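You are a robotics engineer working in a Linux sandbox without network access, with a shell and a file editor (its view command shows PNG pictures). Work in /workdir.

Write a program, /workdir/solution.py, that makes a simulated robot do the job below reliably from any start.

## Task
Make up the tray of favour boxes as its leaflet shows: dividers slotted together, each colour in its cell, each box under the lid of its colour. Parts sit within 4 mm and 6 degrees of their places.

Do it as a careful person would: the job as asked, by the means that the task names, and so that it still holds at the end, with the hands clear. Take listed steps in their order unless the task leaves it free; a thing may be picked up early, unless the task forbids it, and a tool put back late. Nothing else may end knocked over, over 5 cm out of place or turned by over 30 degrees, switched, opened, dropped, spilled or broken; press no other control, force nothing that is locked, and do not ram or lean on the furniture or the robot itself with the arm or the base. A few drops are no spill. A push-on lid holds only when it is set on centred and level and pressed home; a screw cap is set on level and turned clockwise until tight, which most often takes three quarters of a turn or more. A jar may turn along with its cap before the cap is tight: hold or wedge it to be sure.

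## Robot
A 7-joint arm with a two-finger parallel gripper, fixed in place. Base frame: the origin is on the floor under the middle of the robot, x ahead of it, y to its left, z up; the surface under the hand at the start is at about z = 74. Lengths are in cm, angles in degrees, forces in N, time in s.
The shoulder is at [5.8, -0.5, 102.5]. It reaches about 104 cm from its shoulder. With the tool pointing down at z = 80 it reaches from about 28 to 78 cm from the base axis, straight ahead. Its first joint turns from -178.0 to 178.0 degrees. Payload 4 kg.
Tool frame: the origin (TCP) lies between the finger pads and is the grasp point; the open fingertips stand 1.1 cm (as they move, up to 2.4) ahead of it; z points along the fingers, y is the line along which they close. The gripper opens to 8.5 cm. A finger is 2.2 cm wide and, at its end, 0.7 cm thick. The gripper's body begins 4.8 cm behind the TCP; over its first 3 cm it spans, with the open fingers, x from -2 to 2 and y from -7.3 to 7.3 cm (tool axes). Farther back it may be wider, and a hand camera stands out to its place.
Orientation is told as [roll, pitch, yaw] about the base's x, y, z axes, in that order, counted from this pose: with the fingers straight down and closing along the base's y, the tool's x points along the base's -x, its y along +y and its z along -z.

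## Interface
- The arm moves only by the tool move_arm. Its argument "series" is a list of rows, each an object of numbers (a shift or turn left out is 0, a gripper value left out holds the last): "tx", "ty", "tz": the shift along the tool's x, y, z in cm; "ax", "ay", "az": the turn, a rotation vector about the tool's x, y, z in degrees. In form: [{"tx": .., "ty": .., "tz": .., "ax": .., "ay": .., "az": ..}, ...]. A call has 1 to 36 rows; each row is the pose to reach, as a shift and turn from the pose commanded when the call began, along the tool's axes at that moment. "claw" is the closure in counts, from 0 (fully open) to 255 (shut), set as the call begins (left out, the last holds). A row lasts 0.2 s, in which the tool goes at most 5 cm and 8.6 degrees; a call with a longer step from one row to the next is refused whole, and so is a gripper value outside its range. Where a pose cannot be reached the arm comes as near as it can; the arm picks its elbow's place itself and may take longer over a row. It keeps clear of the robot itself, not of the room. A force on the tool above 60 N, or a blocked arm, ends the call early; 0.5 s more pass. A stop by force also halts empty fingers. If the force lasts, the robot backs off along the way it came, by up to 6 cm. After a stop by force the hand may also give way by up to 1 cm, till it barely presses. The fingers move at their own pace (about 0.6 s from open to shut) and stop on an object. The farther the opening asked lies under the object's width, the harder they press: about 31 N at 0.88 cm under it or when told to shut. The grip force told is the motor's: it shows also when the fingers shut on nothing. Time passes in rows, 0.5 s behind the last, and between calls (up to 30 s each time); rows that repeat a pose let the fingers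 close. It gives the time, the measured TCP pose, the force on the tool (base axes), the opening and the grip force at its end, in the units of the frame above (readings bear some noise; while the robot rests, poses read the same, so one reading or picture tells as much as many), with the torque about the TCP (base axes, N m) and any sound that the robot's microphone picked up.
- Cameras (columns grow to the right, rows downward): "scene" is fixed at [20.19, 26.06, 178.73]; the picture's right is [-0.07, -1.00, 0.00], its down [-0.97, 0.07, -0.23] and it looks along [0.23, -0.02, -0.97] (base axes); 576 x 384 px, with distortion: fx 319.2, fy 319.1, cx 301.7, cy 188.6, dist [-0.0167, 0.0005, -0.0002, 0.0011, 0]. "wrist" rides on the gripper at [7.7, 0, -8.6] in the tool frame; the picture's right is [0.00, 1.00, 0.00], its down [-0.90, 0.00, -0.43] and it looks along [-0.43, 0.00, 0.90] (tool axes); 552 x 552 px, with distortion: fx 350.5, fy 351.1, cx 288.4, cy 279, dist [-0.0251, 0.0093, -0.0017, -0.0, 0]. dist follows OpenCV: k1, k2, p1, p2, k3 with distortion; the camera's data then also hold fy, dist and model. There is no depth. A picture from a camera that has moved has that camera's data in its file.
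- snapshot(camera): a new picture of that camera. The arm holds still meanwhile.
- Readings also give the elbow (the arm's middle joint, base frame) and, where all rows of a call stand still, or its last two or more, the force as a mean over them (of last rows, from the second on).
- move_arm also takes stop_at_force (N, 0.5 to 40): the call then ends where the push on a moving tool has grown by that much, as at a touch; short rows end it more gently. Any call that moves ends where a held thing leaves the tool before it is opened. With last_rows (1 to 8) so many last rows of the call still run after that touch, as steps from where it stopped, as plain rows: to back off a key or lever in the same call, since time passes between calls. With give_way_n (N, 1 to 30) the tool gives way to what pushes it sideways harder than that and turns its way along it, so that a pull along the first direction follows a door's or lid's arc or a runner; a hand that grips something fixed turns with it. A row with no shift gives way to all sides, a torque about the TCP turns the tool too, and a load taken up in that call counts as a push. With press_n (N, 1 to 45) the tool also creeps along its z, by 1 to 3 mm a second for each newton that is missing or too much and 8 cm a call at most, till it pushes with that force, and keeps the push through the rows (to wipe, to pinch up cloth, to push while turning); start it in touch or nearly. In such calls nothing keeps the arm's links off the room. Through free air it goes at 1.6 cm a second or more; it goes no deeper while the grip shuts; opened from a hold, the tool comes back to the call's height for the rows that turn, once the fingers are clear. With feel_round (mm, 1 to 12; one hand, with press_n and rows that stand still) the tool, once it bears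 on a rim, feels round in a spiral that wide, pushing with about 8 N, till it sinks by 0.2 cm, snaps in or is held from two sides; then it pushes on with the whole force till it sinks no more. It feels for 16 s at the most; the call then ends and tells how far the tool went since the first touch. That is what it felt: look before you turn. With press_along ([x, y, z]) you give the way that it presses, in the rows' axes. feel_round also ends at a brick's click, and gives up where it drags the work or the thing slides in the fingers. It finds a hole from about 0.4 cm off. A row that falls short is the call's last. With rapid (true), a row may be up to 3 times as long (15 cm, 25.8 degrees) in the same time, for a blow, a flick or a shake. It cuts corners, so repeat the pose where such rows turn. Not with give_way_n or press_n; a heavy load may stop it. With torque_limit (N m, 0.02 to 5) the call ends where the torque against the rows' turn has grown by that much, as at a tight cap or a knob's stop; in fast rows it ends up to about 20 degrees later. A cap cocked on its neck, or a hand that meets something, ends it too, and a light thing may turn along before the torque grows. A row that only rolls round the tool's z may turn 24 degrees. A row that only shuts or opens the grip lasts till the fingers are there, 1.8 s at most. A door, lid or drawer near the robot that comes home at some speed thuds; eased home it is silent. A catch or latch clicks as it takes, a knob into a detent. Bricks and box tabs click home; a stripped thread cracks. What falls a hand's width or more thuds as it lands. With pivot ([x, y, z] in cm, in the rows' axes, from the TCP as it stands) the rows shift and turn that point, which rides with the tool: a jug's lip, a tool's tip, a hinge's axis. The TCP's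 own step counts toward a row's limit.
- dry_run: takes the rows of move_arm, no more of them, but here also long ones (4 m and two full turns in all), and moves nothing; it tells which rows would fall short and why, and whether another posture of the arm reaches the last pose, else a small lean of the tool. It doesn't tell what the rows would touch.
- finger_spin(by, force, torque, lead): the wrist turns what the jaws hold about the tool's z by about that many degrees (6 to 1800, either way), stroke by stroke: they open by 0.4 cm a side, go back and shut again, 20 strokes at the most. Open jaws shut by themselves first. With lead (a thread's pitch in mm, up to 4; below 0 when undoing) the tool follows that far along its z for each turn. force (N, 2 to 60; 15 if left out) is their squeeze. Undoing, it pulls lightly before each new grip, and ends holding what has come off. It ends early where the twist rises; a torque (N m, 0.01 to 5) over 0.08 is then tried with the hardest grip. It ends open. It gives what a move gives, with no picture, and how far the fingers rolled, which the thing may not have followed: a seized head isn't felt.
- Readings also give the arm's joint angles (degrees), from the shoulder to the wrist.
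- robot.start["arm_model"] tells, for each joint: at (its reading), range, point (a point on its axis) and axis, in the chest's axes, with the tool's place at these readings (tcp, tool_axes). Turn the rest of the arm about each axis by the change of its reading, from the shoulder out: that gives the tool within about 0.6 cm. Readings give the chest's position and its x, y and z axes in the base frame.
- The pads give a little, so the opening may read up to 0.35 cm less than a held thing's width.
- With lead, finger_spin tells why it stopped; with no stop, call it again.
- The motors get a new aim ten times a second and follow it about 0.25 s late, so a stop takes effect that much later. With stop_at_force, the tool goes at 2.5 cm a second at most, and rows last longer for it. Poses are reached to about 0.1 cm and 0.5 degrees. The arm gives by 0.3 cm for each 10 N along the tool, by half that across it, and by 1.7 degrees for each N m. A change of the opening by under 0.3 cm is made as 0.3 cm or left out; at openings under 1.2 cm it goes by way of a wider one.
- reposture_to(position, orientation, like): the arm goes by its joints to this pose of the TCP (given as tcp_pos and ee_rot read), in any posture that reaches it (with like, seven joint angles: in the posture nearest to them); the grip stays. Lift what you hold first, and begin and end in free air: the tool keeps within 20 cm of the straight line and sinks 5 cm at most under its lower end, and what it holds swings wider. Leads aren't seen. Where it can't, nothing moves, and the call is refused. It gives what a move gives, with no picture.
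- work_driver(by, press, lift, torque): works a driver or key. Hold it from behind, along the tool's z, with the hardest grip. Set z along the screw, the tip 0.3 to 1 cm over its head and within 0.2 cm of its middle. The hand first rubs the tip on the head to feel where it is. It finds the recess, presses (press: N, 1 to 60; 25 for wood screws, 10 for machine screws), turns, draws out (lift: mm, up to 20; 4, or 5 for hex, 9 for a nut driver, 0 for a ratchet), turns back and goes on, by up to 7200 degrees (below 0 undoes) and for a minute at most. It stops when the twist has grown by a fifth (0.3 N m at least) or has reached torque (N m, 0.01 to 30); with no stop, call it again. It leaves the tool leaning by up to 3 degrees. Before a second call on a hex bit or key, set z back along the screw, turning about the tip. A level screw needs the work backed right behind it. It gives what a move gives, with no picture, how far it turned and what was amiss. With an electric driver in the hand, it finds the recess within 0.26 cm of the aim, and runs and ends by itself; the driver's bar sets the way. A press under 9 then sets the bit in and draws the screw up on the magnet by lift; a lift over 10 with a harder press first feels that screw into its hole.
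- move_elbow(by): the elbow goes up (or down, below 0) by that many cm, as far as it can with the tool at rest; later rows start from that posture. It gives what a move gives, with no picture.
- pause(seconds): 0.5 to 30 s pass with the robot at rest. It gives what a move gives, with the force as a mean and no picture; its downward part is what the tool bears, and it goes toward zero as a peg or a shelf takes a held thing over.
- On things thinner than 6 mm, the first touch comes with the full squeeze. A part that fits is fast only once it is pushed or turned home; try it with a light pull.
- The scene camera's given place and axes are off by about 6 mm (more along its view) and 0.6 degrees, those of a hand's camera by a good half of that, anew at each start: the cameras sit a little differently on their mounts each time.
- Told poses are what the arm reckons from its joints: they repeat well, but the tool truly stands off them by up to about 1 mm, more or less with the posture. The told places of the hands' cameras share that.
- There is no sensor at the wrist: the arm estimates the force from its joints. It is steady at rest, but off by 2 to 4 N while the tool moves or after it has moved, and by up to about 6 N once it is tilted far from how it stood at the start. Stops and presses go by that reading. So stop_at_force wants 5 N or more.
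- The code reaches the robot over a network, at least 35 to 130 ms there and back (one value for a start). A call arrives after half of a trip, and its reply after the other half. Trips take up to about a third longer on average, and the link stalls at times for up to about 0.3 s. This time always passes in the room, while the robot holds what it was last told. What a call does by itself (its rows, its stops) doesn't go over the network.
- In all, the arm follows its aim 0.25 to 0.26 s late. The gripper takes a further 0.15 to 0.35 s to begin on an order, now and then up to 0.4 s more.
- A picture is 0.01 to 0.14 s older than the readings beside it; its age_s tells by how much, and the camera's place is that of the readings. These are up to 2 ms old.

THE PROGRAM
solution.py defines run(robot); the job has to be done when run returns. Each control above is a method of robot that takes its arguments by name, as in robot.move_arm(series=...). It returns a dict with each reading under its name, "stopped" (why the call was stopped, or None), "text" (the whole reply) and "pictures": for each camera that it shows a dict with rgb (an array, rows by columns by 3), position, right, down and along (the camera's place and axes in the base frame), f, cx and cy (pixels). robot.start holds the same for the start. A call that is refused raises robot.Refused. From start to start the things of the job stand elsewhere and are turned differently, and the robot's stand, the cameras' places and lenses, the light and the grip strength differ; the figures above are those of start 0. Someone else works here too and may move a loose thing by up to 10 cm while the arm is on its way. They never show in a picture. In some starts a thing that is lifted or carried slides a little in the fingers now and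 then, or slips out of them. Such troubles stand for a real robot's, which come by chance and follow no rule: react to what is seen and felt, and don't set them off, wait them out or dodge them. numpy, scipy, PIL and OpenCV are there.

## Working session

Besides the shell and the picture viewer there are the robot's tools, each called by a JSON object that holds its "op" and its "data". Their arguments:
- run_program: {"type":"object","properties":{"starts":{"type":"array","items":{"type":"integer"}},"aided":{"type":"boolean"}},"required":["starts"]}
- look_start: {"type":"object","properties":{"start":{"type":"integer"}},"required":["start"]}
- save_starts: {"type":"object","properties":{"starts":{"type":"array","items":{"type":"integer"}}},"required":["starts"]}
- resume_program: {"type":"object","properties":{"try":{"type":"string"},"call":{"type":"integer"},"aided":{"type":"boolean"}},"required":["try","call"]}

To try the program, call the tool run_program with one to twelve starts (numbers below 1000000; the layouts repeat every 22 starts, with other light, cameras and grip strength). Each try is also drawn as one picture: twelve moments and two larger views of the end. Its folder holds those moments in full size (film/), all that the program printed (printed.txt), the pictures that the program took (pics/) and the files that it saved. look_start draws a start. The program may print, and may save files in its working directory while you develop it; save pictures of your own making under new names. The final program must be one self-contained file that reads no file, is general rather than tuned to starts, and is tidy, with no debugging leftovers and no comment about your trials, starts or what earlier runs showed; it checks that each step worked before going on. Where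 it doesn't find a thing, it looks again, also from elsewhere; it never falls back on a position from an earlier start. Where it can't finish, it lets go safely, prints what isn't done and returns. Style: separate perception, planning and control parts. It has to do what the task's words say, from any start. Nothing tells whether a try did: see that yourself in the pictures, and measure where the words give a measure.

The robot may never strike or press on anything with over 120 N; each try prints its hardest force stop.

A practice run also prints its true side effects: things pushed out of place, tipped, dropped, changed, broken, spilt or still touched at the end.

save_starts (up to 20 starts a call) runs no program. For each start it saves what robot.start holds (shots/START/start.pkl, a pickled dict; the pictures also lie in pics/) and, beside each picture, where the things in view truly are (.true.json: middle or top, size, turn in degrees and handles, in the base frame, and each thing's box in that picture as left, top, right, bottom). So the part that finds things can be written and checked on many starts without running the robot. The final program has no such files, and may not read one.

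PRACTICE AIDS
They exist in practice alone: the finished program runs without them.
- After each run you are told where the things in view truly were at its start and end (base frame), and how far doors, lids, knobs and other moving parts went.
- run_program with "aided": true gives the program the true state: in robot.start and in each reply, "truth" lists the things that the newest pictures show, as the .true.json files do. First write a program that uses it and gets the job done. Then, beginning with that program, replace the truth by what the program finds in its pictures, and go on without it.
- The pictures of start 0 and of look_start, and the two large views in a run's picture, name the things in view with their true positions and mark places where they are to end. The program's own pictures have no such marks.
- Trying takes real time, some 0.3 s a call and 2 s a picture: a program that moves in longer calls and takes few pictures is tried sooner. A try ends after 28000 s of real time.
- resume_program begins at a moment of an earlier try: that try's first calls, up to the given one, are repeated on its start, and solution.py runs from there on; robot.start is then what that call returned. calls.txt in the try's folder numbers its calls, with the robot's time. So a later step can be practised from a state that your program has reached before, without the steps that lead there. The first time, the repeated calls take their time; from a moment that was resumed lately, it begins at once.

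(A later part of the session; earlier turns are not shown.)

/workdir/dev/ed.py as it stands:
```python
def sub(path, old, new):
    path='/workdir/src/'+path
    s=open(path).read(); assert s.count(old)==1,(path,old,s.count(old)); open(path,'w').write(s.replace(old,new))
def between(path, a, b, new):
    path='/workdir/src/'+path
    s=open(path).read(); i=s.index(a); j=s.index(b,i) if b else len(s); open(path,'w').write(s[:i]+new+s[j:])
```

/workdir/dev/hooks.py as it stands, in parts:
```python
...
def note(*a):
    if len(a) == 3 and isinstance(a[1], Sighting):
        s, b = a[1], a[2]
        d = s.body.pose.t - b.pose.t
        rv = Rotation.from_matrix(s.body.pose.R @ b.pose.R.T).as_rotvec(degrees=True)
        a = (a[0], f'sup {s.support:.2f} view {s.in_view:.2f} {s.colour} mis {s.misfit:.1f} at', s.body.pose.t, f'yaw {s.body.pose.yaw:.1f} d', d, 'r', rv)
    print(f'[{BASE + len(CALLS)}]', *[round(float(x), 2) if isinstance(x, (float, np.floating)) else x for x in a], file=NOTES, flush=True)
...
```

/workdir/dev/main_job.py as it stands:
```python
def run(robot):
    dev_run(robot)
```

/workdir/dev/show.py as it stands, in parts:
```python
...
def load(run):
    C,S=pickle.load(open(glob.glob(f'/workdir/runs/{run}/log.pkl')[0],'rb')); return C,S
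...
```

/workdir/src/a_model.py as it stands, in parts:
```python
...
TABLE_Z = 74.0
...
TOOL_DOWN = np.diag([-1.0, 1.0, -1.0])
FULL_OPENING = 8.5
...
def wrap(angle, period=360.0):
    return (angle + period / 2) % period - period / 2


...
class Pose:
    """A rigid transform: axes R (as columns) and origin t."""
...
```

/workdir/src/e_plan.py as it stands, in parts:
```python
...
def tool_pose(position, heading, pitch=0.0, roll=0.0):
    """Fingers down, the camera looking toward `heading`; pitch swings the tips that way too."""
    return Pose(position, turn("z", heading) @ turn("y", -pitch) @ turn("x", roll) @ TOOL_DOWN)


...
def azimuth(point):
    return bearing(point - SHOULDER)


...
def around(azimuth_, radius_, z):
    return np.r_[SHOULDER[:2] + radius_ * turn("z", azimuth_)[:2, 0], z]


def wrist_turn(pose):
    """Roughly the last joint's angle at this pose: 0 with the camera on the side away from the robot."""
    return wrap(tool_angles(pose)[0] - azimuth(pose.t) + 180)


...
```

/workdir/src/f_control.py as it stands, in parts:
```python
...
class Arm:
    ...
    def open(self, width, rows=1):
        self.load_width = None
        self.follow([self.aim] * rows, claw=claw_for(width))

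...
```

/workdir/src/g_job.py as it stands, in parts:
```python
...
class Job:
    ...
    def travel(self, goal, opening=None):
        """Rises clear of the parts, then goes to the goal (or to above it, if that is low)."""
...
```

```bash
cd /workdir && wc -l src/*.py && cat src/f_control.py && cat src/g_job.py
```

```text
   356 src/a_model.py
   197 src/b_vision.py
   221 src/c_detect.py
   200 src/c_fallen.py
   279 src/d_world.py
   481 src/e_plan.py
   134 src/f_control.py
   388 src/g_job.py
  2256 total


# ======================================================================================
# Control: the arm and its gripper
# ======================================================================================

SQUEEZE = 0.3    # how far under a part's width the jaws are driven
TOUCH = 5.0    # N


class Setback(Exception):
    """A step did not work out; it may be tried again."""


class Dropped(Setback):
    """The jaws have lost their load."""


def claw_for(opening):
    return int(np.clip(round(255 * (1 - opening / FULL_OPENING)), 0, 255))


class Arm:
    """Moves the tool to poses in the base frame, and keeps track of the pose last commanded."""

    def __init__(self, robot):
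        self.robot = robot
        self.reading = robot.start
        self.aim = self.pose
        self.load_width = None
        self.tool_in_camera = told_camera(robot.start["pictures"]["wrist"]).inverse() @ self.pose

    @property
    def pose(self):
        turned = Rotation.from_euler("xyz", self.reading["ee_rot"], degrees=True).as_matrix()
        return Pose(self.reading["tcp_pos"], turned @ TOOL_DOWN)

    @property
    def opening(self):
        return self.reading["grip_width"]

    @property
    def wrist_turn(self):
        turn_ = wrist_turn(self.aim)
        return turn_ + 360 * round((self.reading["joint angles"][6] - turn_) / 360)

    def follow(self, poses, **options):
        """Runs through the poses; returns False if a touch that was asked for ended the move early."""
        for first in range(0, len(poses), 20):
            part = poses[first:first + 20]
            steps = [self.aim.inverse() @ pose for pose in part]
            rows = [np.r_[step.t, Rotation.from_matrix(step.R).as_rotvec(degrees=True)].tolist() for step in steps]
            try:
                self.reading = self.robot.move_arm(
                    series=[dict(zip(("tx", "ty", "tz", "ax", "ay", "az"), row)) for row in rows], **options)
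            except self.robot.Refused as refusal:
                raise Setback(f"a move was refused ({refusal})") from refusal
            stopped = self.reading["stopped"]
            self.take_stock(part[-1], stopped)
            if self.load_width and (self.opening < self.load_width - 0.18 or "left the tool" in (stopped or "")):
                self.load_width = None
                raise Dropped("the jaws are empty")
            if stopped and "stop_at_force" in options:
                return False
            if stopped or np.linalg.norm(self.aim.t - part[-1].t) > 2.5 or self.aim.angle_to(part[-1]) > 8:
                raise Setback(f"the arm did not get to its goal ({stopped or 'out of reach'})")
        return True

    def take_stock(self, asked, stopped):
        """Works out what is now commanded: what was asked, unless the readings say otherwise."""
        pose = self.pose
        slack = np.array([0.15, 0.15, 0.0 if stopped else 0.15 + 0.04 * abs(self.reading["wrist_force"][2])])
        position = pose.t + np.clip(asked.t - pose.t, -slack, slack)
        far = np.linalg.norm(asked.t[:2] - pose.t[:2]) > 0.5
        self.aim = Pose(pose.t if far else position, asked.R if asked.angle_to(pose) < 1.0 else pose.R)

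    def move(self, goal, pace=PACE):
        self.follow(path_between(self.aim, goal, self.wrist_turn, pace))

    def settle(self, goal, tolerance):
        """Moves to the goal and corrects by the readings; returns by how much the aim had to be off it."""
        aim = goal
        for _ in range(3):
            self.move(aim, 2.5)
            error = np.cross(goal.R[:, 2], np.cross(goal.t - self.pose.t, goal.R[:, 2]))
            note('settle', error, self.pose.angle_to(goal))
            if np.linalg.norm(error) < tolerance:
                break
            aim = aim.shifted(0.6 * np.clip(error, -0.2, 0.2))
        if np.linalg.norm(goal.t - self.pose.t) > 0.4 or self.pose.angle_to(goal) > 2.5:
            raise Setback("the arm cannot hold the pose")
        return self.aim.t - goal.t

    def feel(self, stations, step=0.15, force=TOUCH):
        """Goes slowly through the stations; returns False if it touched something on the way.

        The force is only an estimate, so a touch counts once a second attempt has got no farther.
        """
        path = [self.aim]
        for station in stations:
            a, b = path[-1], station
            turning = Rotation.from_matrix(a.R.T @ b.R).as_rotvec()
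            count = int(np.ceil(max(np.linalg.norm(b.t - a.t) / step, a.angle_to(b) / 1.5, 0.1)))
            path += [Pose(a.t + k * (b.t - a.t), a.R @ Rotation.from_rotvec(k * turning).as_matrix())
                     for k in np.arange(1, count + 1) / count]
        path, stop = path[1:], None
        for _ in range(4):
            if self.follow(path, stop_at_force=force):
                note('feel', stop is None or 'second', self.pose.t - path[-1].t, self.reading['wrist_force'])
                return True
            here = self.pose
            note('feel', False, self.pose.t - path[-1].t, self.reading['wrist_force'])
            path = path[np.argmin([np.linalg.norm(p.t - here.t) + 0.05 * p.angle_to(here) for p in path]):]
            if np.linalg.norm(path[-1].t - here.t) < 0.2 or stop and np.linalg.norm(stop.t - here.t) < 0.2:
                break
            stop = here
        return False

    def grip(self, width):
        """Shuts the jaws on a part of that width, and checks that they hold it."""
        self.load_width = width
        self.follow([self.aim], claw=claw_for(width - SQUEEZE))
        note('gripped', self.opening, self.reading['gripper_force'])
        if self.opening > width + 0.35:
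            raise Setback("the part is not square in the jaws")

    def open(self, width, rows=1):
        self.load_width = None
        self.follow([self.aim] * rows, claw=claw_for(width))

    def picture(self):
        """(the hand camera's picture, the hand as a body)"""
        picture = self.robot.snapshot(camera="wrist")["pictures"]["wrist"]
        return picture, Body(hand_shape(self.opening), told_camera(picture) @ self.tool_in_camera)


# ======================================================================================
# The job
# ======================================================================================

PATIENCE = 14    # setbacks, and picks, that are put up with for each part


class Unfinished(Exception):
    """The job cannot be taken any further."""


class Job:
    def __init__(self, robot):
        self.arm = Arm(robot)
        self.table = Table()
        self.steps = {}
        self.carried = None    # the name of the part in the fingers
        self.grasp = self.held = None    # that part in the tool's frame: as it was taken, and as last seen
        self.setbacks = collections.Counter()
        self.picks = collections.Counter()
        self.random = np.random.default_rng(0)

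    # ---- Getting about and looking ----

    def room(self, *but):
        table = self.table
        return Room(table.bodies(*but), table.leaflet, table.ground, uncertain=not self.steps or bool(table.lost))

    def whim(self, name):
        """Noise for the planner's ratings, so that a way that has failed is not simply repeated."""
        return lambda: self.random.normal(0, 0.1 * min(self.setbacks[name], 5))

    def travel(self, goal, opening=None):
        """Rises clear of the parts, then goes to the goal (or to above it, if that is low)."""
        arm, room = self.arm, self.room()
        start = room.aloft(arm.aim, arm.opening, self.held)
        if start.t[2] > arm.aim.t[2] + 0.3:
            arm.move(start if reachable(start, 1) else drawn_in(start, 66), 1.5)
        width = opening or arm.opening
        path = room.route(arm.aim, room.aloft(goal, width, self.held), arm.wrist_turn, width, self.held)
        arm.follow(path, **({"claw": claw_for(opening)} if opening else {}))

    def look_from(self, pose, opening=None):
        self.travel(pose, opening)
        return View(*self.arm.picture(), self.table.mount)

    def tour(self, poses):
        """Pictures from as many of the poses as the arm gets to."""
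        views = []
        for pose in poses:
            with contextlib.suppress(Setback):
                views.append(self.look_from(pose, FULL_OPENING))
        return views

    def inspect(self, point, distance=28):
        return self.tour(inspection_poses(point, distance, self.room()))

    # ---- Getting to know the table ----

    def survey(self):
        """Reads the leaflet, calibrates the camera and finds everything on the table."""
        table = self.table
        self.travel(Pose((*self.arm.aim.t[:2], TABLE_Z + 34), self.arm.aim.R), FULL_OPENING)
        views, rough = [], []

        def add_views(poses):
            for view in self.tour(poses):
                views.append(view)
                rough.extend(sweep(view, (TRAY, BOX, LID), UNCALIBRATED))
            return [sighting for sighting in rough if sighting.body.shape is TRAY]

        trays = add_views(survey_poses()) or add_views([pose.turned("z", 90) for pose in survey_poses()])
        if not trays:
            raise Unfinished("the tray was not found")
        tray = max(trays, key=lambda sighting: sighting.merit).body
        colour_plan = self.study_leaflet(tray)
        self.travel(tool_pose(np.r_[tray.middle[:2], TABLE_Z + 34], azimuth(tray.middle) - 180))
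        for height in (11, 14):
            add_views(calibration_poses(tray, height))
            table.mount, scatter = calibrate(views, rough)
            if scatter < 0.7:
                break
        table.take_in(views, ("tray", "rack") + BOXES + LIDS)
        table.ground = [body.pose.t[:2] for body in table.bodies() + [tray]]
        if "rack" in table.parts:
            table.take_in_dividers(views)
        self.steps = assembly_steps(colour_plan)
        for name in ("tray", "rack", *self.steps):
            if name not in table.parts:
                table.lost[name] = table.parts.get("rack", tray).middle if name in DIVIDERS else tray.middle
        note('survey', table.mount, scatter, len(table.parts))

    def study_leaflet(self, tray):
        """Finds the leaflet; returns the colours of the cells, back row first."""
        readings = []
        for pose in leaflet_poses(tray):
            facing = azimuth(pose.t)
            readings += [read_leaflet(view, around(facing, 88, TABLE_Z), facing - 90) for view in self.tour([pose])]
            if readings and readings[-1][0] > 0.7:
                break
        merit, board, colour_plan = max(readings, key=lambda reading: reading[0], default=(0, None, None))
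        note('leaflet', merit, colour_plan, board and board.t, board and board.yaw)
        if merit < 0.35:
            raise Unfinished("the leaflet could not be read")
        self.table.leaflet = Body(LEAFLET, board)
        return colour_plan

    def search_at(self, name, point, enough):
        """Looks for a lost thing round one place, closer if there is a lead; returns (credit, place)."""
        table, credit = self.table, 0.0
        for distance, reach in ((28, 13), (22, 5)):
            views = self.inspect(point, distance)
            if len(views) < 2:
                break
            table.review(views, [other for other in ("tray", "rack") if other != name])
            credit, point = table.rediscover(views, name, point, reach, enough)
            if name not in table.lost:
                table.review(views, [other for other in self.steps if other != name and not self.in_place(other)])
                self.square_up(name)
            if name not in table.lost or credit < 0.42:
                break
        return credit, point

    def find(self, name):
        """Looks for a lost thing where it should be, then all over the table, and last at the best lead."""
        table, leads = self.table, []
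        for point in search_points(table.lost[name], self.room()):
            leads.append(self.search_at(name, point, 0.6))
            if name not in table.lost:
                return
        self.search_at(name, max(leads, key=lambda lead: lead[0])[1], 0.46)
        if name in table.lost:
            raise Unfinished(f"the {name} was not found")

    def confirm(self, view, name, reach, freedom=RESTING):
        if not self.table.see([view], name, reach, freedom=freedom):
            self.table.doubt(name)
            raise Setback(f"the {name} is not where it should be")

    def place_of(self, name):
        return place_of(name, self.steps, self.table.parts)

    def in_place(self, name):
        table = self.table
        confined = name != DIVIDERS[0] or any(self.in_place(short) for short in DIVIDERS[1:])
        return (name in table.parts and name not in table.lost and "tray" in table.parts
                and sits_at(table.parts[name], self.place_of(name), confined))

    def square_up(self, name):
        """Takes the noise out of the height and tilt of a part that sits in its place."""
        if name in self.steps and self.in_place(name):
            self.table.parts[name] = levelled(self.table.parts[name], self.place_of(name).t[2])

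    # ---- Handling a part ----

    def fetch(self, name, grip):
        """Takes a part into the fingers."""
        arm, table = self.arm, self.table
        planned = table.parts[name]
        view = self.look_from((planned.pose @ grip.on_part).backed(HOVER), grip.opening)
        self.confirm(view, name, 0.6)
        if np.linalg.norm(table.parts[name].middle - planned.middle) > 0.3:
            raise Setback(f"the {name} has shifted")
        goal = table.parts[name].pose @ grip.on_part
        if np.linalg.norm(arm.aim.t - goal.backed(HOVER).t) > 0.5:
            arm.move(goal.backed(HOVER), 2.0)
        offset = arm.settle(goal.backed(READY), 0.08)
        free = arm.feel([goal.backed(-0.35 * grip.by_edges).shifted(offset)], 0.2 if grip.by_edges else 0.4)
        if goal.local(arm.pose.t)[2] < -0.3:
            table.doubt(name)
            raise Setback(f"the fingers met something beside the {name}")
        if grip.by_edges and not free:
            arm.move(arm.aim.backed(0.15))
        miss = arm.pose.local(goal.t) * (1, 0, 1)
        self.grasp = self.held = Held(grip.held.shape, grip.held.pose.shifted(miss), grip.held.width)
        self.carried = name
        self.picks[name] += 1
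        del table.parts[name]
        arm.grip(grip.held.width)

    def check_hold(self, view):
        """Measures the held part anew; returns it as a body in the base frame."""
        tool = view.hand.pose
        sighting = see_in_hand(view, self.grasp.carried(tool))
        note('in hand', sighting, self.grasp.carried(tool))
        if sighting.support < 0.55:
            raise Setback(f"the {self.carried} does not sit in the fingers as it should")
        self.held = Held(self.held.shape, tool.inverse() @ sighting.body.pose, self.held.width)
        return sighting.body

    def let_go(self, pose):
        """Opens the jaws on a part that is to stay at this pose, and draws back; a divider first comes to rest."""
        arm, held = self.arm, self.held
        self.table.enter(self.carried, Body(held.shape, pose))
        self.carried = self.grasp = self.held = None
        if held.width == DIVIDER_THICKNESS:
            arm.open(0.8, 5)
        arm.open(held.width + (1.6 if held.width == DIVIDER_THICKNESS else 0.9))
        arm.move(arm.aim.backed(READY), 1.0)

    def record_drop(self):
        """Notes where to look for a dropped part, and doubts a lone long divider that it may have knocked over."""
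        table, middle = self.table, self.held.carried(self.arm.pose).middle
        if self.left_to_do()[:2] == list(DIVIDERS[1:]) and table.parts[DIVIDERS[0]].distance(middle[None]) < 10:
            table.doubt(DIVIDERS[0])
        table.lost[self.carried] = middle
        self.carried = self.grasp = self.held = None

    def put_down(self):
        """Sets the held part down on a free place, as nearly upright as this grip allows."""
        arm, table, name = self.arm, self.table, self.carried
        rest = choose_rest(self.held, self.room(), arm.aim.t, self.whim(name))
        if rest is None:
            raise Setback(f"there is no room to put the {name} down")
        view = self.look_from(self.held.tool_for(rest.pose))
        with contextlib.suppress(Setback):
            self.check_hold(view)
        goal = self.held.tool_for(rest.pose)
        arm.settle(goal.raised(1.5), 0.08)
        arm.feel([goal.raised(-0.6)])
        early = arm.pose.t[2] - goal.t[2] > 0.8
        self.let_go(rest.pose)
        if early:
            table.doubt(name)

    def plan_entry(self):
        name = self.carried
        place = self.place_of(name)
        entry = choose_entry(self.held, place, self.room(), self.whim(name))
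        if entry is None:
            raise Setback(f"the {name} cannot be brought to its place with this grip")
        return entry, place

    def seen_in_place(self, view, name, load):
        """Whether the picture shows the tray, or a part that has been set into it, where it should be."""
        if name == "tray":
            return self.table.see([view], name, 0.5, load)
        return self.table.see([view], name, 0.25, load) and self.in_place(name)

    def sight_place(self):
        """Looks at the held part and at its place, following the tray if it has been pushed aside.

        Returns the way in.
        """
        table, name = self.table, self.carried
        for attempt in range(2):
            if attempt:
                view = self.look_from(self.arm.aim.raised(14))
                table.see_loaded_tray([view], [self.held.carried(view.hand.pose)], radius=20)
            entry, place = self.plan_entry()
            view = self.look_from(outlook(self.held.tool_for(entry.seated(place)), self.held.shape, self.room()))
            load = [self.check_hold(view)]
            if name in LIDS:
                table.see_loaded_tray([view], load)
            missing = next((other for other in references(name) if not self.seen_in_place(view, other, load)), None)
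            if not missing:
                return entry
        table.doubt(missing)
        raise Setback(f"the {missing} is not where it should be")

    def deliver(self):
        """Sets the held part into its place, and checks that it sits there."""
        arm, name = self.arm, self.carried
        entry = self.sight_place()
        place = self.place_of(name)
        path = entry.tool_path(self.held, place)
        self.travel(path[0])
        offset = arm.settle(path[0], 0.05)
        self.check_hold(View(*arm.picture(), self.table.mount))
        if np.linalg.norm(entry.tool_path(self.held, place)[0].t - path[0].t) > 0.25:
            raise Setback(f"the {name} has slid in the fingers")
        goal = self.held.tool_for(entry.seated(place))
        if not arm.feel([pose.shifted(offset * (0.5, 0.5, 0)) for pose in path[1:]]):
            raise Setback(f"the {name} caught at the mouth of its place")
        arm.feel([Pose((*arm.aim.t[:2], goal.t[2] + entry.fall), arm.aim.R)])
        note('placed', name, entry.corner, entry.fall, arm.pose.t - goal.t, arm.reading['wrist_force'])
        if arm.pose.t[2] - goal.t[2] > max(entry.fall + 0.25, entry.depth - 0.95):
            raise Setback(f"the {name} caught on its way in")
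        self.let_go(entry.seated(place))
        view = self.look_from(goal.raised(4) @ Pose((0, 4 * (name in DIVIDERS), 0)))
        self.table.see_loaded_tray([view])
        self.confirm(view, name, 0.3, RESTING if name in DIVIDERS else UNSETTLED)
        if not self.in_place(name):
            self.table.doubt(name)
            raise Setback(f"the {name} does not sit in its place")
        self.square_up(name)

    def drag_free(self, name):
        """Rests the shut fingers on a part that they cannot get round, and draws it a little way."""
        arm, table = self.arm, self.table
        drag = choose_drag(table.parts[name], self.room(name), self.whim(name))
        if drag is None:
            raise Unfinished(f"the {name} is out of reach")
        pose, shift = drag
        self.confirm(self.look_from(pose.backed(HOVER), FULL_OPENING), name, 0.6)
        arm.open(0.0)
        arm.settle(pose.raised(1.5), 0.1)
        table.doubt(name)
        arm.feel([pose.raised(-1.2)])
        if np.linalg.norm((table.parts[name].middle - self.place_of(name).t)[:2]) > 0.5:
            arm.feel([arm.aim.raised(-0.05).shifted(shift)], force=2 * TOUCH)
        raise Setback(f"the {name} had to be worked free")

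    def install(self, name):
        """Takes a part, and sets it into its place if the grip is good for that."""
        grip = choose_grip(self.table.parts[name], self.room(name), self.whim(name))
        note('=====', name, grip and (grip.picks, tool_angles(self.table.parts[name].pose @ grip.on_part), grip.opening))
        if grip is None:
            self.drag_free(name)
            return
        self.fetch(name, grip)
        if grip.picks == 0:
            self.deliver()

    # ---- The whole job ----

    def left_to_do(self):
        return [name for name in self.steps if not self.in_place(name)]

    def audit(self):
        """Looks at the finished tray from all sides; lids that are not seen to sit are put in doubt."""
        table = self.table
        views = self.inspect(table.parts["tray"].middle, 24)
        table.review(views, ["tray"])
        for name in LIDS:
            if not (table.see(views, name, 0.3, freedom=UNSETTLED) and self.in_place(name)):
                table.doubt(name)
            self.square_up(name)

    def act(self):
        """Does the next thing that the state of the table calls for; returns False when all is done."""
        table = self.table
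        if self.carried:
            self.put_down()
        elif table.lost:
            self.find(next(iter(table.lost)))
        elif self.left_to_do():
            self.install(self.left_to_do()[0])
        else:
            self.audit()
            return bool(table.lost)
        return True

    def work(self):
        self.survey()
        for _ in range(PATIENCE * len(self.steps)):
            name = self.carried or (self.left_to_do() or ["tray"])[0]
            if max(self.setbacks[name], self.picks[name]) > PATIENCE:
                raise Unfinished(f"the {name} does not go into its place")
            try:
                if not self.act():
                    return
            except Setback as setback:
                note('SETBACK', name, setback)
                self.setbacks[name] += 1
                if isinstance(setback, Dropped):
                    self.record_drop()
        raise Unfinished("too many steps had to be repeated")

    def lower_here(self):
        """Lowers the held part onto whatever lies beneath it, and lets go."""
        arm = self.arm
        arm.feel([arm.aim.raised(TABLE_Z - lowest_point(arm.aim, arm.opening, self.held))], 0.4)
        self.let_go(self.held.carried(arm.pose).pose)

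    def stand_down(self):
        """Puts down what is in the fingers, and takes the open hand up and away."""
        arm = self.arm
        for way in (self.put_down, self.put_down, self.lower_here):
            with contextlib.suppress(Setback):
                if arm.load_width:
                    way()
        self.held = None
        with contextlib.suppress(Setback):
            self.travel(drawn_in(Pose((*arm.aim.t[:2], TABLE_Z + 24), arm.aim.R), 55), FULL_OPENING)


def run(robot):
    job = Job(robot)
    try:
        job.work()
        print("The tray is made up.")
    except Exception as trouble:
        undone = ", ".join(job.left_to_do()) if job.steps else "all parts"
        print(f"Stopped: {trouble}. Not in place: {undone}.")
    job.stand_down()
```

```bash
cd /workdir && sed -n 1,175p src/e_plan.py; cat dev/main_survey.py; cat dev/build.sh dev/final.sh; python3 -c "
import pickle,glob,numpy as np
for p in sorted(glob.glob('shots/*/start.pkl'),key=lambda s:int(s.split('/')[1]))[40:140:3]:
    d=pickle.load(open(p,'rb'))
    print(p.split('/')[1],d['joint angles'],d['tcp_pos'],d['ee_rot'],d['elbow'])
"
```

```text
# ======================================================================================
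# Planning: tool poses, reach and clearance
# ======================================================================================

UPPER_ARM, FOREARM, WRIST_LENGTH = 42.08, 31.43, 30.94    # the last: from the wrist's bend to the TCP
REACH = (26.0, 72.3)    # of the wrist's bend, from the shoulder
PACE = 4.0    # cm a row
HOVER, READY = 4.5, 2.2    # how far before a grip the hand stops to look, and starts to feel its way


def tool_pose(position, heading, pitch=0.0, roll=0.0):
    """Fingers down, the camera looking toward `heading`; pitch swings the tips that way too."""
    return Pose(position, turn("z", heading) @ turn("y", -pitch) @ turn("x", roll) @ TOOL_DOWN)


def tool_angles(pose):
    heading, pitch, roll = Rotation.from_matrix(pose.R @ TOOL_DOWN).as_euler("ZYX", degrees=True)
    return np.array([heading, -pitch, roll])


def lean(pose):
    return 180 - pose.tilt


def azimuth(point):
    return bearing(point - SHOULDER)


def radius(point):
    return float(np.linalg.norm((point - SHOULDER)[:2]))


def around(azimuth_, radius_, z):
    return np.r_[SHOULDER[:2] + radius_ * turn("z", azimuth_)[:2, 0], z]


def wrist_turn(pose):
    """Roughly the last joint's angle at this pose: 0 with the camera on the side away from the robot."""
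    return wrap(tool_angles(pose)[0] - azimuth(pose.t) + 180)


def reachable(pose, allowance=0.0):
    return REACH[0] < np.linalg.norm(pose.backed(WRIST_LENGTH).t - SHOULDER) < REACH[1] + allowance


def comfortable(pose, slack=0.0):
    """Whether the arm reaches the pose with its elbow up and the wrist neither straight nor at a stop."""
    if not reachable(pose, slack / 10):
        return False
    wrist = pose.backed(WRIST_LENGTH).t - SHOULDER
    span = np.linalg.norm(wrist)
    dip = np.arccos(min((FOREARM ** 2 + span ** 2 - UPPER_ARM ** 2) / (2 * FOREARM * span), 1))
    across = unit(np.cross(UP, wrist))
    forearm = Rotation.from_rotvec(dip * across).apply(wrist)
    hinge = np.cross(forearm, pose.R[:, 2])
    rough = wrist_turn(pose)
    last_joint = rough + wrap(bearing(hinge @ pose.R[:, [1, 0]] * [-1, 1]) - rough)
    return (12 - slack < angle_between(forearm, pose.R[:, 2]) < 108 + slack
            and angle_between(hinge, across) < 80 + slack and max(abs(rough), abs(last_joint)) < 160 + slack)


def path_between(start, goal, start_turn, pace):
    """Poses along a straight line, turning the way round that keeps the last joint off its stop."""
    a, b = tool_angles(start), tool_angles(goal)
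    a[0] = azimuth(start.t) + start_turn - 180
    b[0] = azimuth(goal.t) + wrist_turn(goal) - 180
    if abs(wrap(b[0] - a[0])) < 25:
        b[0] = a[0] + wrap(b[0] - a[0])
    turning = np.hypot(abs(b[0] - a[0]) + abs(b[2] - a[2]), b[1] - a[1])
    count = int(np.ceil(1.3 * max(np.linalg.norm(goal.t - start.t) / pace, turning / 7.5, 0.1)))
    share = np.arange(1, count + 1) / count
    share -= 0.3 * np.sin(2 * np.pi * share) / (2 * np.pi)
    return [tool_pose(start.t + k * (goal.t - start.t), *(a + k * (b - a))) for k in share]


def lowest_point(pose, opening, held=None):
    corners = hand_shape(opening, whole=True).corners
    if held:
        corners = np.vstack([corners, held.corners()])
    return pose.apply(corners)[:, 2].min()


def gap_to(pose, opening, points, enough):
    """The least distance between the hand at this pose and the points, or `enough` if it is more."""
    hand = hand_shape(opening, whole=True)
    local = pose.local(points)
    near = np.abs(local[:, 1]) < 7.5 + enough
    local = local[near & (local[:, 2] < 2.5 + enough) & (np.abs(local[:, 0] - 3) < 8.5 + enough)]
    return min(Body(hand, Pose()).distance(local), enough)


class Room:
    """The space over the table: the things in it, and the level at which the hand passes over them."""

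    def __init__(self, bodies, leaflet, ground, uncertain):
        self.bodies = bodies
        self.ground = ground
        self.leaflet = leaflet.cloud() if leaflet else np.zeros((0, 3))
        self.cloud = np.vstack([self.leaflet] + [body.cloud() for body in bodies])
        tops = [body.corners()[:, 2].max() for body in bodies]
        self.level = max(tops + [TABLE_Z + (9.0 if uncertain else 4.5)]) + 1.5

    def inset(self, point):
        """How far a point lies inside the part of the table on which things have been seen to stand."""
        return cv2.pointPolygonTest(cv2.convexHull(np.float32(self.ground)), point[:2], True)

    def about(self, point, reach):
        """The same room, with only what lies within reach of a point."""
        part = copy.copy(self)
        part.cloud = self.cloud[np.linalg.norm((self.cloud - point)[:, :2], axis=1) < reach]
        return part

    def clearance(self, pose, opening, enough=0.8):
        """The hand's room at this pose; the table's height is well known, so less will do there."""
        return min(gap_to(pose, opening, self.cloud, enough), 2 * (lowest_point(pose, opening) - TABLE_Z) - 0.15)

    def aloft(self, pose, opening, held=None):
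        """The pose, raised if need be till the hand and its load pass over all the parts."""
        return pose.raised(max(self.level - lowest_point(pose, opening, held), 0))

    def leeway(self, pose, opening, held):
        """The least clearance at a pose where a part is taken or left, and on the ways there and back."""
        closed = held.width
        stops = [(pose, opening), (pose, closed), (pose.backed(READY), opening), (pose.backed(HOVER), opening),
                 (self.aloft(pose.backed(HOVER), opening), opening), (self.aloft(pose, closed, held), closed)]
        least = np.inf
        for stop, width in stops:
            least = min(least, self.clearance(stop, width)) if least > 0 else least
        return least if least < 0 or all(comfortable(stop) for stop, _ in stops) else -1.0

    def route(self, start, goal, start_turn, opening, held):
        """A path between two poses that are aloft: within reach, and clear of the leaflet."""
        wanted = min(gap_to(pose, opening, self.leaflet, 2.7) for pose in (start, goal)) - 0.2
        rated = []
        for limit in (None, 68, 60, 52, 44):
            stations = [self.aloft(drawn_in(pose, limit), opening, held) for pose in (start, goal)] if limit else []
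            path, turn_ = [start], start_turn
            for station in stations + [goal]:
                path += path_between(path[-1], station, turn_, PACE)
                turn_ = wrist_turn(station)
            rise = max(self.level - 0.3 - lowest_point(pose, opening, held) for pose in path)
            if rise > 0:
                descent = path_between(goal.raised(rise), goal, turn_, PACE)
                path = [start] + [pose.raised(rise) for pose in path] + descent
            merit = min(gap_to(pose, opening, self.leaflet, wanted) for pose in path)
            merit -= 10 * (not all(reachable(pose, 0.8) for pose in path[1:]))
            merit -= 0.1 * (not all(comfortable(pose, 10) for pose in path[1:] if lean(pose) > 20))
            rated.append((merit, path[1:]))
            if merit >= wanted:
                break
        return max(rated, key=lambda pair: pair[0])[1]


def drawn_in(pose, limit):
    """The pose with an upright tool, no farther out than the limit."""
    return tool_pose(around(azimuth(pose.t), min(radius(pose.t), limit), pose.t[2]), tool_angles(pose)[0])


# ======================================================================================
# Planning: where to look from
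# ======================================================================================


def survey_poses():
    """Poses high over the table, from which the hand's camera covers all that the arm can reach."""
    inner = [tool_pose(around(a, 50, TABLE_Z + 34), a - 180) for a in (70, 35, 0)]
    outer = [tool_pose(around(a, 66, TABLE_Z + 34), a - 180, -14) for a in (-20, 7, 34, 61)]
    return inner + outer


def leaflet_poses(tray):
    """Poses from which the camera faces the leaflet, which stands beyond the tray."""
    turns = [azimuth(tray.middle) + extra for extra in (-8, -28, 12, 32, 2, -18, 22, -45)]
def run(robot):
    dev_run(robot, None, None, lambda job: not job.table.lost or len(CALLS) > 70)
#!/bin/bash
cd /workdir; cat src/[a-z]_*.py dev/hooks.py ${1:-dev/main_job.py} > solution.py; python -m py_compile solution.py && wc -l solution.py
#!/bin/bash
cd /workdir; cat src/[a-z]_*.py | grep -vE '^\s*(for sighting in sightings: )?note\(' > solution.py; python -m py_compile solution.py && wc -l solution.py
200 [66.1, 19.4, -5.2, 89.6, 1.8, 71.0, 108.4] [20.83, 40.98, 101.06] [0.0, 0.0, 0.1] [12.11, 12.5, 142.21]
203 [43.5, 21.4, -4.0, 78.3, 1.5, 80.2, 132.5] [38.0, 33.51, 105.44] [0.1, -0.1, 0.0] [17.5, 10.1, 141.7]
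206 [-33.6, 26.1, -62.8, 81.2, 23.1, 86.4, 151.9] [47.92, 4.7, 107.87] [0.0, -0.1, 0.1] [20.49, -10.71, 140.49]
209 [4.4, 22.7, -32.8, 78.6, 12.2, 82.2, 143.2] [46.51, 19.81, 106.35] [0.0, 0.0, 0.0] [21.89, 0.6, 141.39]
212 [23.3, 27.5, -15.7, 77.4, 7.4, 76.0, 140.9] [47.23, 26.88, 101.38] [0.0, 0.0, 0.0] [24.0, 7.1, 139.91]
215 [47.1, 10.0, -5.4, 88.9, 1.0, 81.1, 127.4] [29.7, 30.06, 108.12] [0.0, 0.0, 0.0] [11.3, 5.01, 143.91]
218 [-17.8, 25.2, -51.5, 86.6, 19.9, 77.8, 144.7] [47.16, 12.21, 103.4] [0.1, 0.0, -0.1] [22.41, -6.12, 140.79]
221 [-15.0, 26.5, 30.9, 71.2, -13.3, 85.6, -135.9] [47.28, -26.95, 106.55] [-0.1, -0.1, -0.1] [24.29, -5.5, 140.02]
224 [69.6, 24.5, -2.7, 86.1, 1.2, 69.3, 107.5] [20.78, 44.47, 98.78] [0.1, 0.0, 0.0] [12.6, 16.21, 140.8]
227 [34.6, 26.5, -5.9, 74.3, 2.7, 79.3, 139.6] [44.81, 30.71, 103.38] [0.0, 0.0, 0.0] [21.71, 10.2, 140.21]
230 [13.4, 17.1, -28.6, 80.9, 8.1, 84.1, 138.3] [40.75, 23.52, 108.71] [0.0, 0.0, 0.0] [17.91, 2.2, 142.79]
233 [19.0, 18.6, 38.4, 90.1, -11.9, 75.4, -159.0] [47.91, -6.37, 103.24] [0.0, 0.0, 0.1] [19.3, 3.92, 142.18]
236 [-2.6, 28.1, 36.9, 78.6, -16.8, 78.9, -140.3] [50.26, -20.67, 102.14] [0.0, 0.1, 0.2] [26.1, -1.61, 139.42]
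239 [1.5, 24.8, -38.2, 92.0, 16.2, 68.8, 137.0] [44.32, 20.32, 98.71] [0.0, 0.0, 0.0] [23.3, -0.21, 140.8]
242 [50.9, 16.2, -2.0, 88.8, 0.6, 75.0, 127.1] [31.59, 33.42, 103.82] [0.0, 0.0, 0.0] [13.79, 8.8, 142.87]
245 [78.5, 16.8, 1.0, 79.1, -0.3, 84.2, 102.5] [15.08, 42.46, 108.63] [0.0, 0.0, 0.0] [9.02, 11.81, 142.78]
248 [11.7, 17.5, -27.1, 100.3, 8.8, 64.2, 138.6] [39.07, 21.23, 98.23] [0.0, -0.1, 0.1] [18.2, 1.89, 142.69]
251 [3.5, 12.4, 38.1, 88.8, -7.8, 81.4, -144.9] [41.29, -17.46, 107.75] [0.0, -0.1, 0.0] [15.52, -0.11, 143.5]
254 [-22.1, 35.2, -54.6, 78.2, 28.5, 80.8, 148.1] [53.89, 7.17, 101.54] [0.0, 0.0, 0.0] [27.79, -9.7, 137.21]
257 [14.9, 28.6, -26.0, 76.6, 12.4, 77.6, 139.2] [48.21, 25.08, 102.02] [0.0, 0.0, 0.0] [25.4, 4.48, 139.59]
260 [76.1, 18.5, 1.2, 83.8, -0.4, 77.7, 105.1] [17.12, 42.69, 104.74] [0.0, -0.1, -0.1] [9.69, 12.78, 142.39]
263 [-26.6, 26.8, -52.5, 92.6, 22.1, 71.6, 150.0] [47.83, 6.53, 99.67] [0.0, -0.1, -0.1] [22.21, -8.99, 140.3]
266 [13.4, 23.5, 43.4, 88.2, -16.4, 75.0, -148.1] [48.92, -12.24, 101.62] [0.0, 0.0, 0.0] [22.91, 3.29, 140.91]
269 [0.0, 15.5, -31.6, 85.7, 8.2, 81.1, 148.1] [42.96, 16.34, 107.37] [0.0, 0.0, 0.1] [16.99, -0.59, 143.1]
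272 [18.1, 9.8, 39.2, 91.9, -6.3, 80.5, -158.2] [42.48, -9.19, 107.67] [0.0, -0.1, 0.0] [13.4, 1.71, 143.9]
275 [-0.7, 23.2, -39.3, 92.0, 15.4, 70.3, 138.4] [44.02, 19.27, 99.94] [0.0, -0.1, 0.0] [22.2, -0.9, 141.3]
278 [28.7, 26.7, -11.8, 74.3, 5.4, 79.5, 139.7] [45.9, 29.11, 103.53] [0.1, 0.0, 0.0] [22.7, 8.6, 140.1]
281 [57.4, 15.9, -1.0, 83.0, 0.3, 81.1, 121.6] [28.37, 36.18, 107.15] [0.0, 0.0, 0.0] [12.69, 9.39, 142.99]
284 [-15.4, 27.3, -50.6, 88.5, 21.6, 74.4, 142.1] [47.58, 13.41, 100.98] [0.1, -0.1, 0.0] [24.0, -5.81, 140.1]
287 [30.6, 22.9, -12.8, 85.6, 5.2, 72.1, 136.0] [41.33, 29.08, 100.79] [0.0, 0.0, 0.0] [20.2, 7.81, 141.28]
290 [1.8, 29.8, 41.3, 81.9, -19.7, 75.7, -139.4] [50.73, -19.4, 99.84] [0.0, 0.0, -0.1] [27.31, -0.02, 138.8]
293 [48.4, 13.8, -5.5, 90.9, 1.3, 75.3, 125.9] [30.34, 32.18, 104.42] [0.0, 0.0, 0.0] [12.99, 7.1, 143.29]
296 [19.1, 28.6, -20.0, 79.6, 9.8, 73.4, 140.3] [47.87, 25.71, 99.69] [0.0, 0.0, 0.0] [25.11, 6.0, 139.51]
299 [15.2, 19.9, -23.2, 80.2, 7.7, 81.5, 141.7] [43.72, 22.91, 106.62] [0.0, 0.0, -0.1] [19.7, 3.1, 142.1]
```

```bash
cd /workdir && cat > tmp/p1.py <<'EOF'
import sys; sys.path.insert(0,'dev')
from ed import sub
sub('f_control', '''    def settle(self, goal, tolerance):
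''', '''    def assume_posture(self, pose):
        """Goes by the joints to an upright pose, in the usual posture; returns False if that is refused."""
        orientation = Rotation.from_matrix(pose.R @ TOOL_DOWN).as_euler("xyz", degrees=True)
        try:
            self.reading = self.robot.reposture_to(position=pose.t.tolist(), orientation=orientation.tolist(),
                                                   like=usual_posture(pose))
        except self.robot.Refused:
            return False
        self.aim = self.pose
        return True

    def settle(self, goal, tolerance):
''')
sub('e_plan', '''def reachable(pose, allowance=0.0):
''', '''def usual_posture(pose):
    """Rough joint angles for an upright pose high over the table, with the whole arm in one vertical plane."""
    return [float(angle) for angle in (azimuth(pose.t), 25, 0, 70, 0, 85, wrist_turn(pose))]


def is_usual(joints, pose):
    """Whether shoulder and wrist are bent the way that the planning assumes, not over backward."""
    return abs(wrap(joints[0] - azimuth(pose.t))) < 80 and joints[5] > 0


def reachable(pose, allowance=0.0):
''')
sub('g_job', '''        table = self.table
        self.travel(Pose((*self.arm.aim.t[:2], TABLE_Z + 34), self.arm.aim.R), FULL_OPENING)
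        views, rough = [], []
''', '''        table = self.table
        views, rough = [], []
''')
sub('g_job', '''    def survey(self):
''', '''    def get_ready(self):
        """Raises the open hand, and brings the arm into its usual posture if it stands in another."""
        arm = self.arm
        self.travel(Pose((*arm.aim.t[:2], TABLE_Z + 34), arm.aim.R), FULL_OPENING)
        for pose in posture_poses(arm.aim):
            if not is_usual(arm.reading["joint angles"], arm.aim):
                arm.assume_posture(pose)
        note('posture', arm.reading["joint angles"], arm.aim.t)

    def survey(self):
''')
sub('g_job', '''        self.survey()
''', '''        self.get_ready()
        self.survey()
''')
sub('e_plan', '''def survey_poses():
''', '''def posture_poses(start):
    """Poses in free air at which the arm may change its posture."""
    turns = [azimuth(start.t) + extra for extra in (20, 0, 40, -20)]
    return [tool_pose(around(a, r, TABLE_Z + 36), a - 180) for r in (48, 40) for a in turns]


def survey_poses():
''')
EOF
python tmp/p1.py && cat dev/hooks.py | head -80; dev/build.sh dev/main_survey.py
```

```text
2325 solution.pyTraceback (most recent call last):
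  File "/workdir/tmp/p1.py", line 3, in <module>
    sub('f_control', '''    def settle(self, goal, tolerance):
    ~~~^^^^^^^^^^^^^^^^^^^^^^^^^^^^^^^^^^^^^^^^^^^^^^^^^^^^^^^
    ''', '''    def assume_posture(self, pose):
    ^^^^^^^^^^^^^^^^^^^^^^^^^^^^^^^^^^^^^^^^^^^
    ...<10 lines>...
        def settle(self, goal, tolerance):
        ^^^^^^^^^^^^^^^^^^^^^^^^^^^^^^^^^^
    ''')
    ^^^^
  File "/workdir/dev/ed.py", line 3, in sub
    s=open(path).read(); assert s.count(old)==1,(path,old,s.count(old)); open(path,'w').write(s.replace(old,new))
      ~~~~^^^^^^
FileNotFoundError: [Errno 2] No such file or directory: '/workdir/src/f_control'
```

```bash
cd /workdir && sed -i "s/'f_control'/'f_control.py'/; s/'e_plan'/'e_plan.py'/; s/'g_job'/'g_job.py'/" tmp/p1.py && python tmp/p1.py && cat dev/hooks.py | head -80; sed -i 's/len(CALLS) > 70/len(CALLS) > 70/' dev/main_survey.py; dev/build.sh dev/main_survey.py
```

```text
# ---- dev hooks ----
import pickle, time, traceback
np.set_printoptions(precision=2, suppress=True, linewidth=200)
CALLS = []; NOTES = open('notes.txt', 'w'); BASE = 0; STATES = []
def note(*a):
    if len(a) == 3 and isinstance(a[1], Sighting):
        s, b = a[1], a[2]
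        d = s.body.pose.t - b.pose.t
        rv = Rotation.from_matrix(s.body.pose.R @ b.pose.R.T).as_rotvec(degrees=True)
        a = (a[0], f'sup {s.support:.2f} view {s.in_view:.2f} {s.colour} mis {s.misfit:.1f} at', s.body.pose.t, f'yaw {s.body.pose.yaw:.1f} d', d, 'r', rv)
    print(f'[{BASE + len(CALLS)}]', *[round(float(x), 2) if isinstance(x, (float, np.floating)) else x for x in a], file=NOTES, flush=True)
class Recorder:
    """Logs calls; with chaos > 0 it opens the jaws now and then during a carry (practice of recoveries only)."""
    def __init__(self, robot, chaos=None):
        self._r = robot; self.start = robot.start; self.Refused = robot.Refused; self.chaos = chaos; self.job = None
    def log(self, name, k):
        r = getattr(self._r, name)(**k)
        CALLS.append((name, k, {a: b for a, b in r.items()}))
        if r.get('stopped') and 'as much as was asked' not in r['stopped']: note('STOP', name, r['stopped'])
        return r
    def __getattr__(self, name):
        def call(**k):
            job = self.job
            if name == 'move_arm' and self.chaos and job.arm.load_width and 'claw' not in k:
                n = self.chaos(job, k)
                if n is not None:
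                    w = job.arm.load_width; note('CHAOS', job.carried, n, len(k['series']))
                    rows = k['series']; P = [Pose([r[a] for a in ('tx', 'ty', 'tz')], Rotation.from_rotvec([r[a] for a in ('ax', 'ay', 'az')], degrees=True).as_matrix()) for r in rows]
                    def rel(base, poses):
                        return [dict(zip(("tx", "ty", "tz", "ax", "ay", "az"), np.r_[(s := base.inverse() @ p).t, Rotation.from_matrix(s.R).as_rotvec(degrees=True)].tolist())) for p in poses]
                    base = Pose()
                    if n: self.log(name, dict(series=rows[:n])); base = P[n - 1]
                    self.log(name, dict(series=rel(base, P[n:n + 3]), claw=claw_for(w + 1.0)))
                    r = self.log(name, dict(series=[{'tx': 0}], claw=claw_for(w - SQUEEZE)))
                    r['stopped'] = 'stopped: the held thing left the tool' if r['grip_width'] < w - 0.18 else 'stopped (chaos)'
                    return r
            return self.log(name, k)
        return call
def pack(job):
    t = job.table; P = lambda p: (p.t, p.R)
    return dict(call=BASE + len(CALLS), base=BASE, mount=t.mount, parts={n: P(b.pose) for n, b in t.parts.items()}, lost=dict(t.lost), steps={n: P(p) for n, p in job.steps.items()}, ground=list(t.ground),
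                leaflet=t.leaflet and P(t.leaflet.pose), tic=P(job.arm.tool_in_camera), aim=P(job.arm.aim), carried=job.carried, held=job.held and (P(job.held.pose), job.held.width),
                setbacks=dict(job.setbacks), picks=dict(job.picks))
def unpack(job, s):
    t = job.table
    t.mount = s['mount']; t.parts = {n: Body(shape_of(n), Pose(*p)) for n, p in s['parts'].items()}; t.ground = s['ground']; t.lost = s['lost']; job.steps = {n: Pose(*p) for n, p in s['steps'].items()}
    t.leaflet = Body(LEAFLET, Pose(*s['leaflet'])); job.arm.tool_in_camera = Pose(*s['tic']); job.arm.aim = Pose(*s['aim']); job.carried = s['carried']
    if s['held']: job.held = job.grasp = Held(shape_of(job.carried), Pose(*s['held'][0]), s['held'][1]); job.arm.load_width = s['held'][1]
def dev_run(robot, chaos=None, state=None, stop=None):
    rec = Recorder(robot, chaos); job = rec.job = Job(rec); act = job.act
    def logged():
        STATES.append(pack(job))
        if stop and stop(job): raise Unfinished('dev stop')
        return act()
    job.act = logged
    if state: unpack(job, state); job.survey = lambda: None
    try:
        job.work(); print('DONE', dict(job.setbacks))
    except Exception as e:
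        note(traceback.format_exc()); print('FAILED', repr(e)[:150], dict(job.setbacks))
    try:
        STATES.append(pack(job)); rec.chaos = None; job.stand_down()
    except Exception as e:
        note(traceback.format_exc())
    pickle.dump((CALLS, STATES), open('log.pkl', 'wb'))
2361 solution.py
```

```bash
cd /workdir && cat > tmp/p2.py <<'EOF'
import sys; sys.path.insert(0,'dev')
from ed import sub
sub('g_job.py', '''        self.travel(Pose((*arm.aim.t[:2], TABLE_Z + 34), arm.aim.R), FULL_OPENING)
        for pose in posture_poses''', '''        with contextlib.suppress(Setback):
            self.travel(Pose((*arm.aim.t[:2], TABLE_Z + 34), arm.aim.R), FULL_OPENING)
        for pose in posture_poses''')
EOF
python tmp/p2.py; dev/build.sh dev/main_survey.py
```

```text
2362 solution.py
```

{"op": "run_program", "data": {"starts": [107,210]}}

```text
start 107: the program ran to its end; ended at 98 s after 29 calls; force stops 0; side effects: none; picture: runs/030_start107/film.png
truly, at the start (base frame, cm): brown favour tray middle [48.8, 23.7, 75.2], turned -38.0 degrees; long slotted divider middle [61.4, 39.5, 76.1], turned -45.0 degrees; short slotted divider middle [56.0, 34.1, 76.1], turned -45.0 degrees; short slotted divider middle [58.7, 36.8, 76.1], turned -45.0 degrees; red favour box middle [40.2, 42.6, 76.0], turned 140.0 degrees; red favour box lid middle [78.6, 2.6, 74.8], turned -111.0 degrees; yellow favour box middle [27.4, 43.3, 76.0], turned -100.0 degrees; yellow favour box lid middle [58.4, 9.1, 74.8], turned -27.0 degrees; green favour box middle [31.4, 25.0, 76.0], turned -75.0 degrees; green favour box lid middle [68.2, 0.6, 74.8], turned 95.0 degrees; pink favour box middle [39.0, 33.3, 76.0], turned 133.0 degrees; pink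 favour box lid middle [71.6, 30.6, 74.8], turned 21.0 degrees; blue favour box middle [23.7, 32.0, 76.0], turned 59.0 degrees; blue favour box lid middle [67.3, 17.7, 74.8], turned 55.0 degrees; white favour box middle [36.7, 17.8, 76.0], turned 42.0 degrees; white favour box lid middle [48.0, 6.8, 74.8], turned 75.0 degrees
truly, at the end (base frame, cm): brown favour tray middle [48.8, 23.7, 75.2], turned -38.0 degrees; long slotted divider middle [61.4, 39.5, 76.1], turned -45.0 degrees; short slotted divider middle [56.0, 34.1, 76.1], turned -45.0 degrees; short slotted divider middle [58.7, 36.8, 76.1], turned -45.0 degrees; red favour box middle [40.2, 42.6, 76.0], turned 140.0 degrees; red favour box lid middle [78.6, 2.6, 74.8], turned -111.0 degrees; yellow favour box middle [27.4, 43.3, 76.0], turned -100.0 degrees; yellow favour box lid middle [58.4, 9.1, 74.8], turned -27.0 degrees; green favour box middle [31.4, 25.0, 76.0], turned -75.0 degrees; green favour box lid middle [68.2, 0.6, 74.8], turned 95.0 degrees; pink favour box middle [39.0, 33.3, 76.0], turned 133.0 degrees; pink favour box lid middle [71.6, 30.6, 74.8], turned 21.0 degrees; blue favour box middle [23.7, 32.0, 76.0], turned 59.0 degrees; blue favour box lid middle [67.3, 17.7, 74.8], turned 55.0 degrees; white favour box middle [36.7, 17.8, 76.0], turned 42.0 degrees; white favour box lid middle [48.0, 6.8, 74.8], turned 75.0 degrees
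FAILED Unfinished('dev stop') {}

start 210: the program ran to its end; ended at 94 s after 29 calls; force stops 0; side effects: none; picture: runs/030_start210/film.png
truly, at the start (base frame, cm): brown favour tray middle [41.3, 35.1, 75.2], turned -42.0 degrees; long slotted divider middle [52.6, 49.4, 76.1], turned -54.0 degrees; short slotted divider middle [46.5, 44.9, 76.1], turned -54.0 degrees; short slotted divider middle [49.5, 47.2, 76.1], turned -54.0 degrees; red favour box middle [31.4, 47.4, 76.0], turned 167.0 degrees; red favour box lid middle [36.7, 21.3, 74.8], turned 108.0 degrees; yellow favour box middle [22.5, 43.3, 76.0], turned 2.0 degrees; yellow favour box lid middle [76.7, 29.7, 74.8], turned 50.0 degrees; green favour box middle [38.8, 54.1, 76.0], turned 73.0 degrees; green favour box lid middle [56.4, 22.6, 74.8], turned -83.0 degrees; pink favour box middle [10.5, 47.9, 76.0], turned 130.0 degrees; pink favour box lid middle [69.8, 16.4, 74.8], turned 82.0 degrees; blue favour box middle [26.9, 56.7, 76.0], turned -74.0 degrees; blue favour box lid middle [62.2, 31.2, 74.8], turned -118.0 degrees; white favour box middle [23.3, 64.6, 76.0], turned 108.0 degrees; white favour box lid middle [27.5, 30.6, 74.8], turned 32.0 degrees
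truly, at the end (base frame, cm): brown favour tray middle [41.3, 35.1, 75.2], turned -42.0 degrees; long slotted divider middle [52.6, 49.4, 76.1], turned -54.0 degrees; short slotted divider middle [46.5, 44.9, 76.1], turned -54.0 degrees; short slotted divider middle [49.5, 47.2, 76.1], turned -54.0 degrees; red favour box middle [31.4, 47.4, 76.0], turned 167.0 degrees; red favour box lid middle [36.7, 21.3, 74.8], turned 108.0 degrees; yellow favour box middle [22.5, 43.3, 76.0], turned 2.0 degrees; yellow favour box lid middle [76.7, 29.7, 74.8], turned 50.0 degrees; green favour box middle [38.8, 54.1, 76.0], turned 73.0 degrees; green favour box lid middle [56.4, 22.6, 74.8], turned -83.0 degrees; pink favour box middle [10.5, 47.9, 76.0], turned 130.0 degrees; pink favour box lid middle [69.8, 16.4, 74.8], turned 82.0 degrees; blue favour box middle [26.9, 56.7, 76.0], turned -74.0 degrees; blue favour box lid middle [62.2, 31.2, 74.8], turned -118.0 degrees; white favour box middle [23.3, 64.6, 76.0], turned 108.0 degrees; white favour box lid middle [27.5, 30.6, 74.8], turned 32.0 degrees
FAILED Unfinished('dev stop') {}
```

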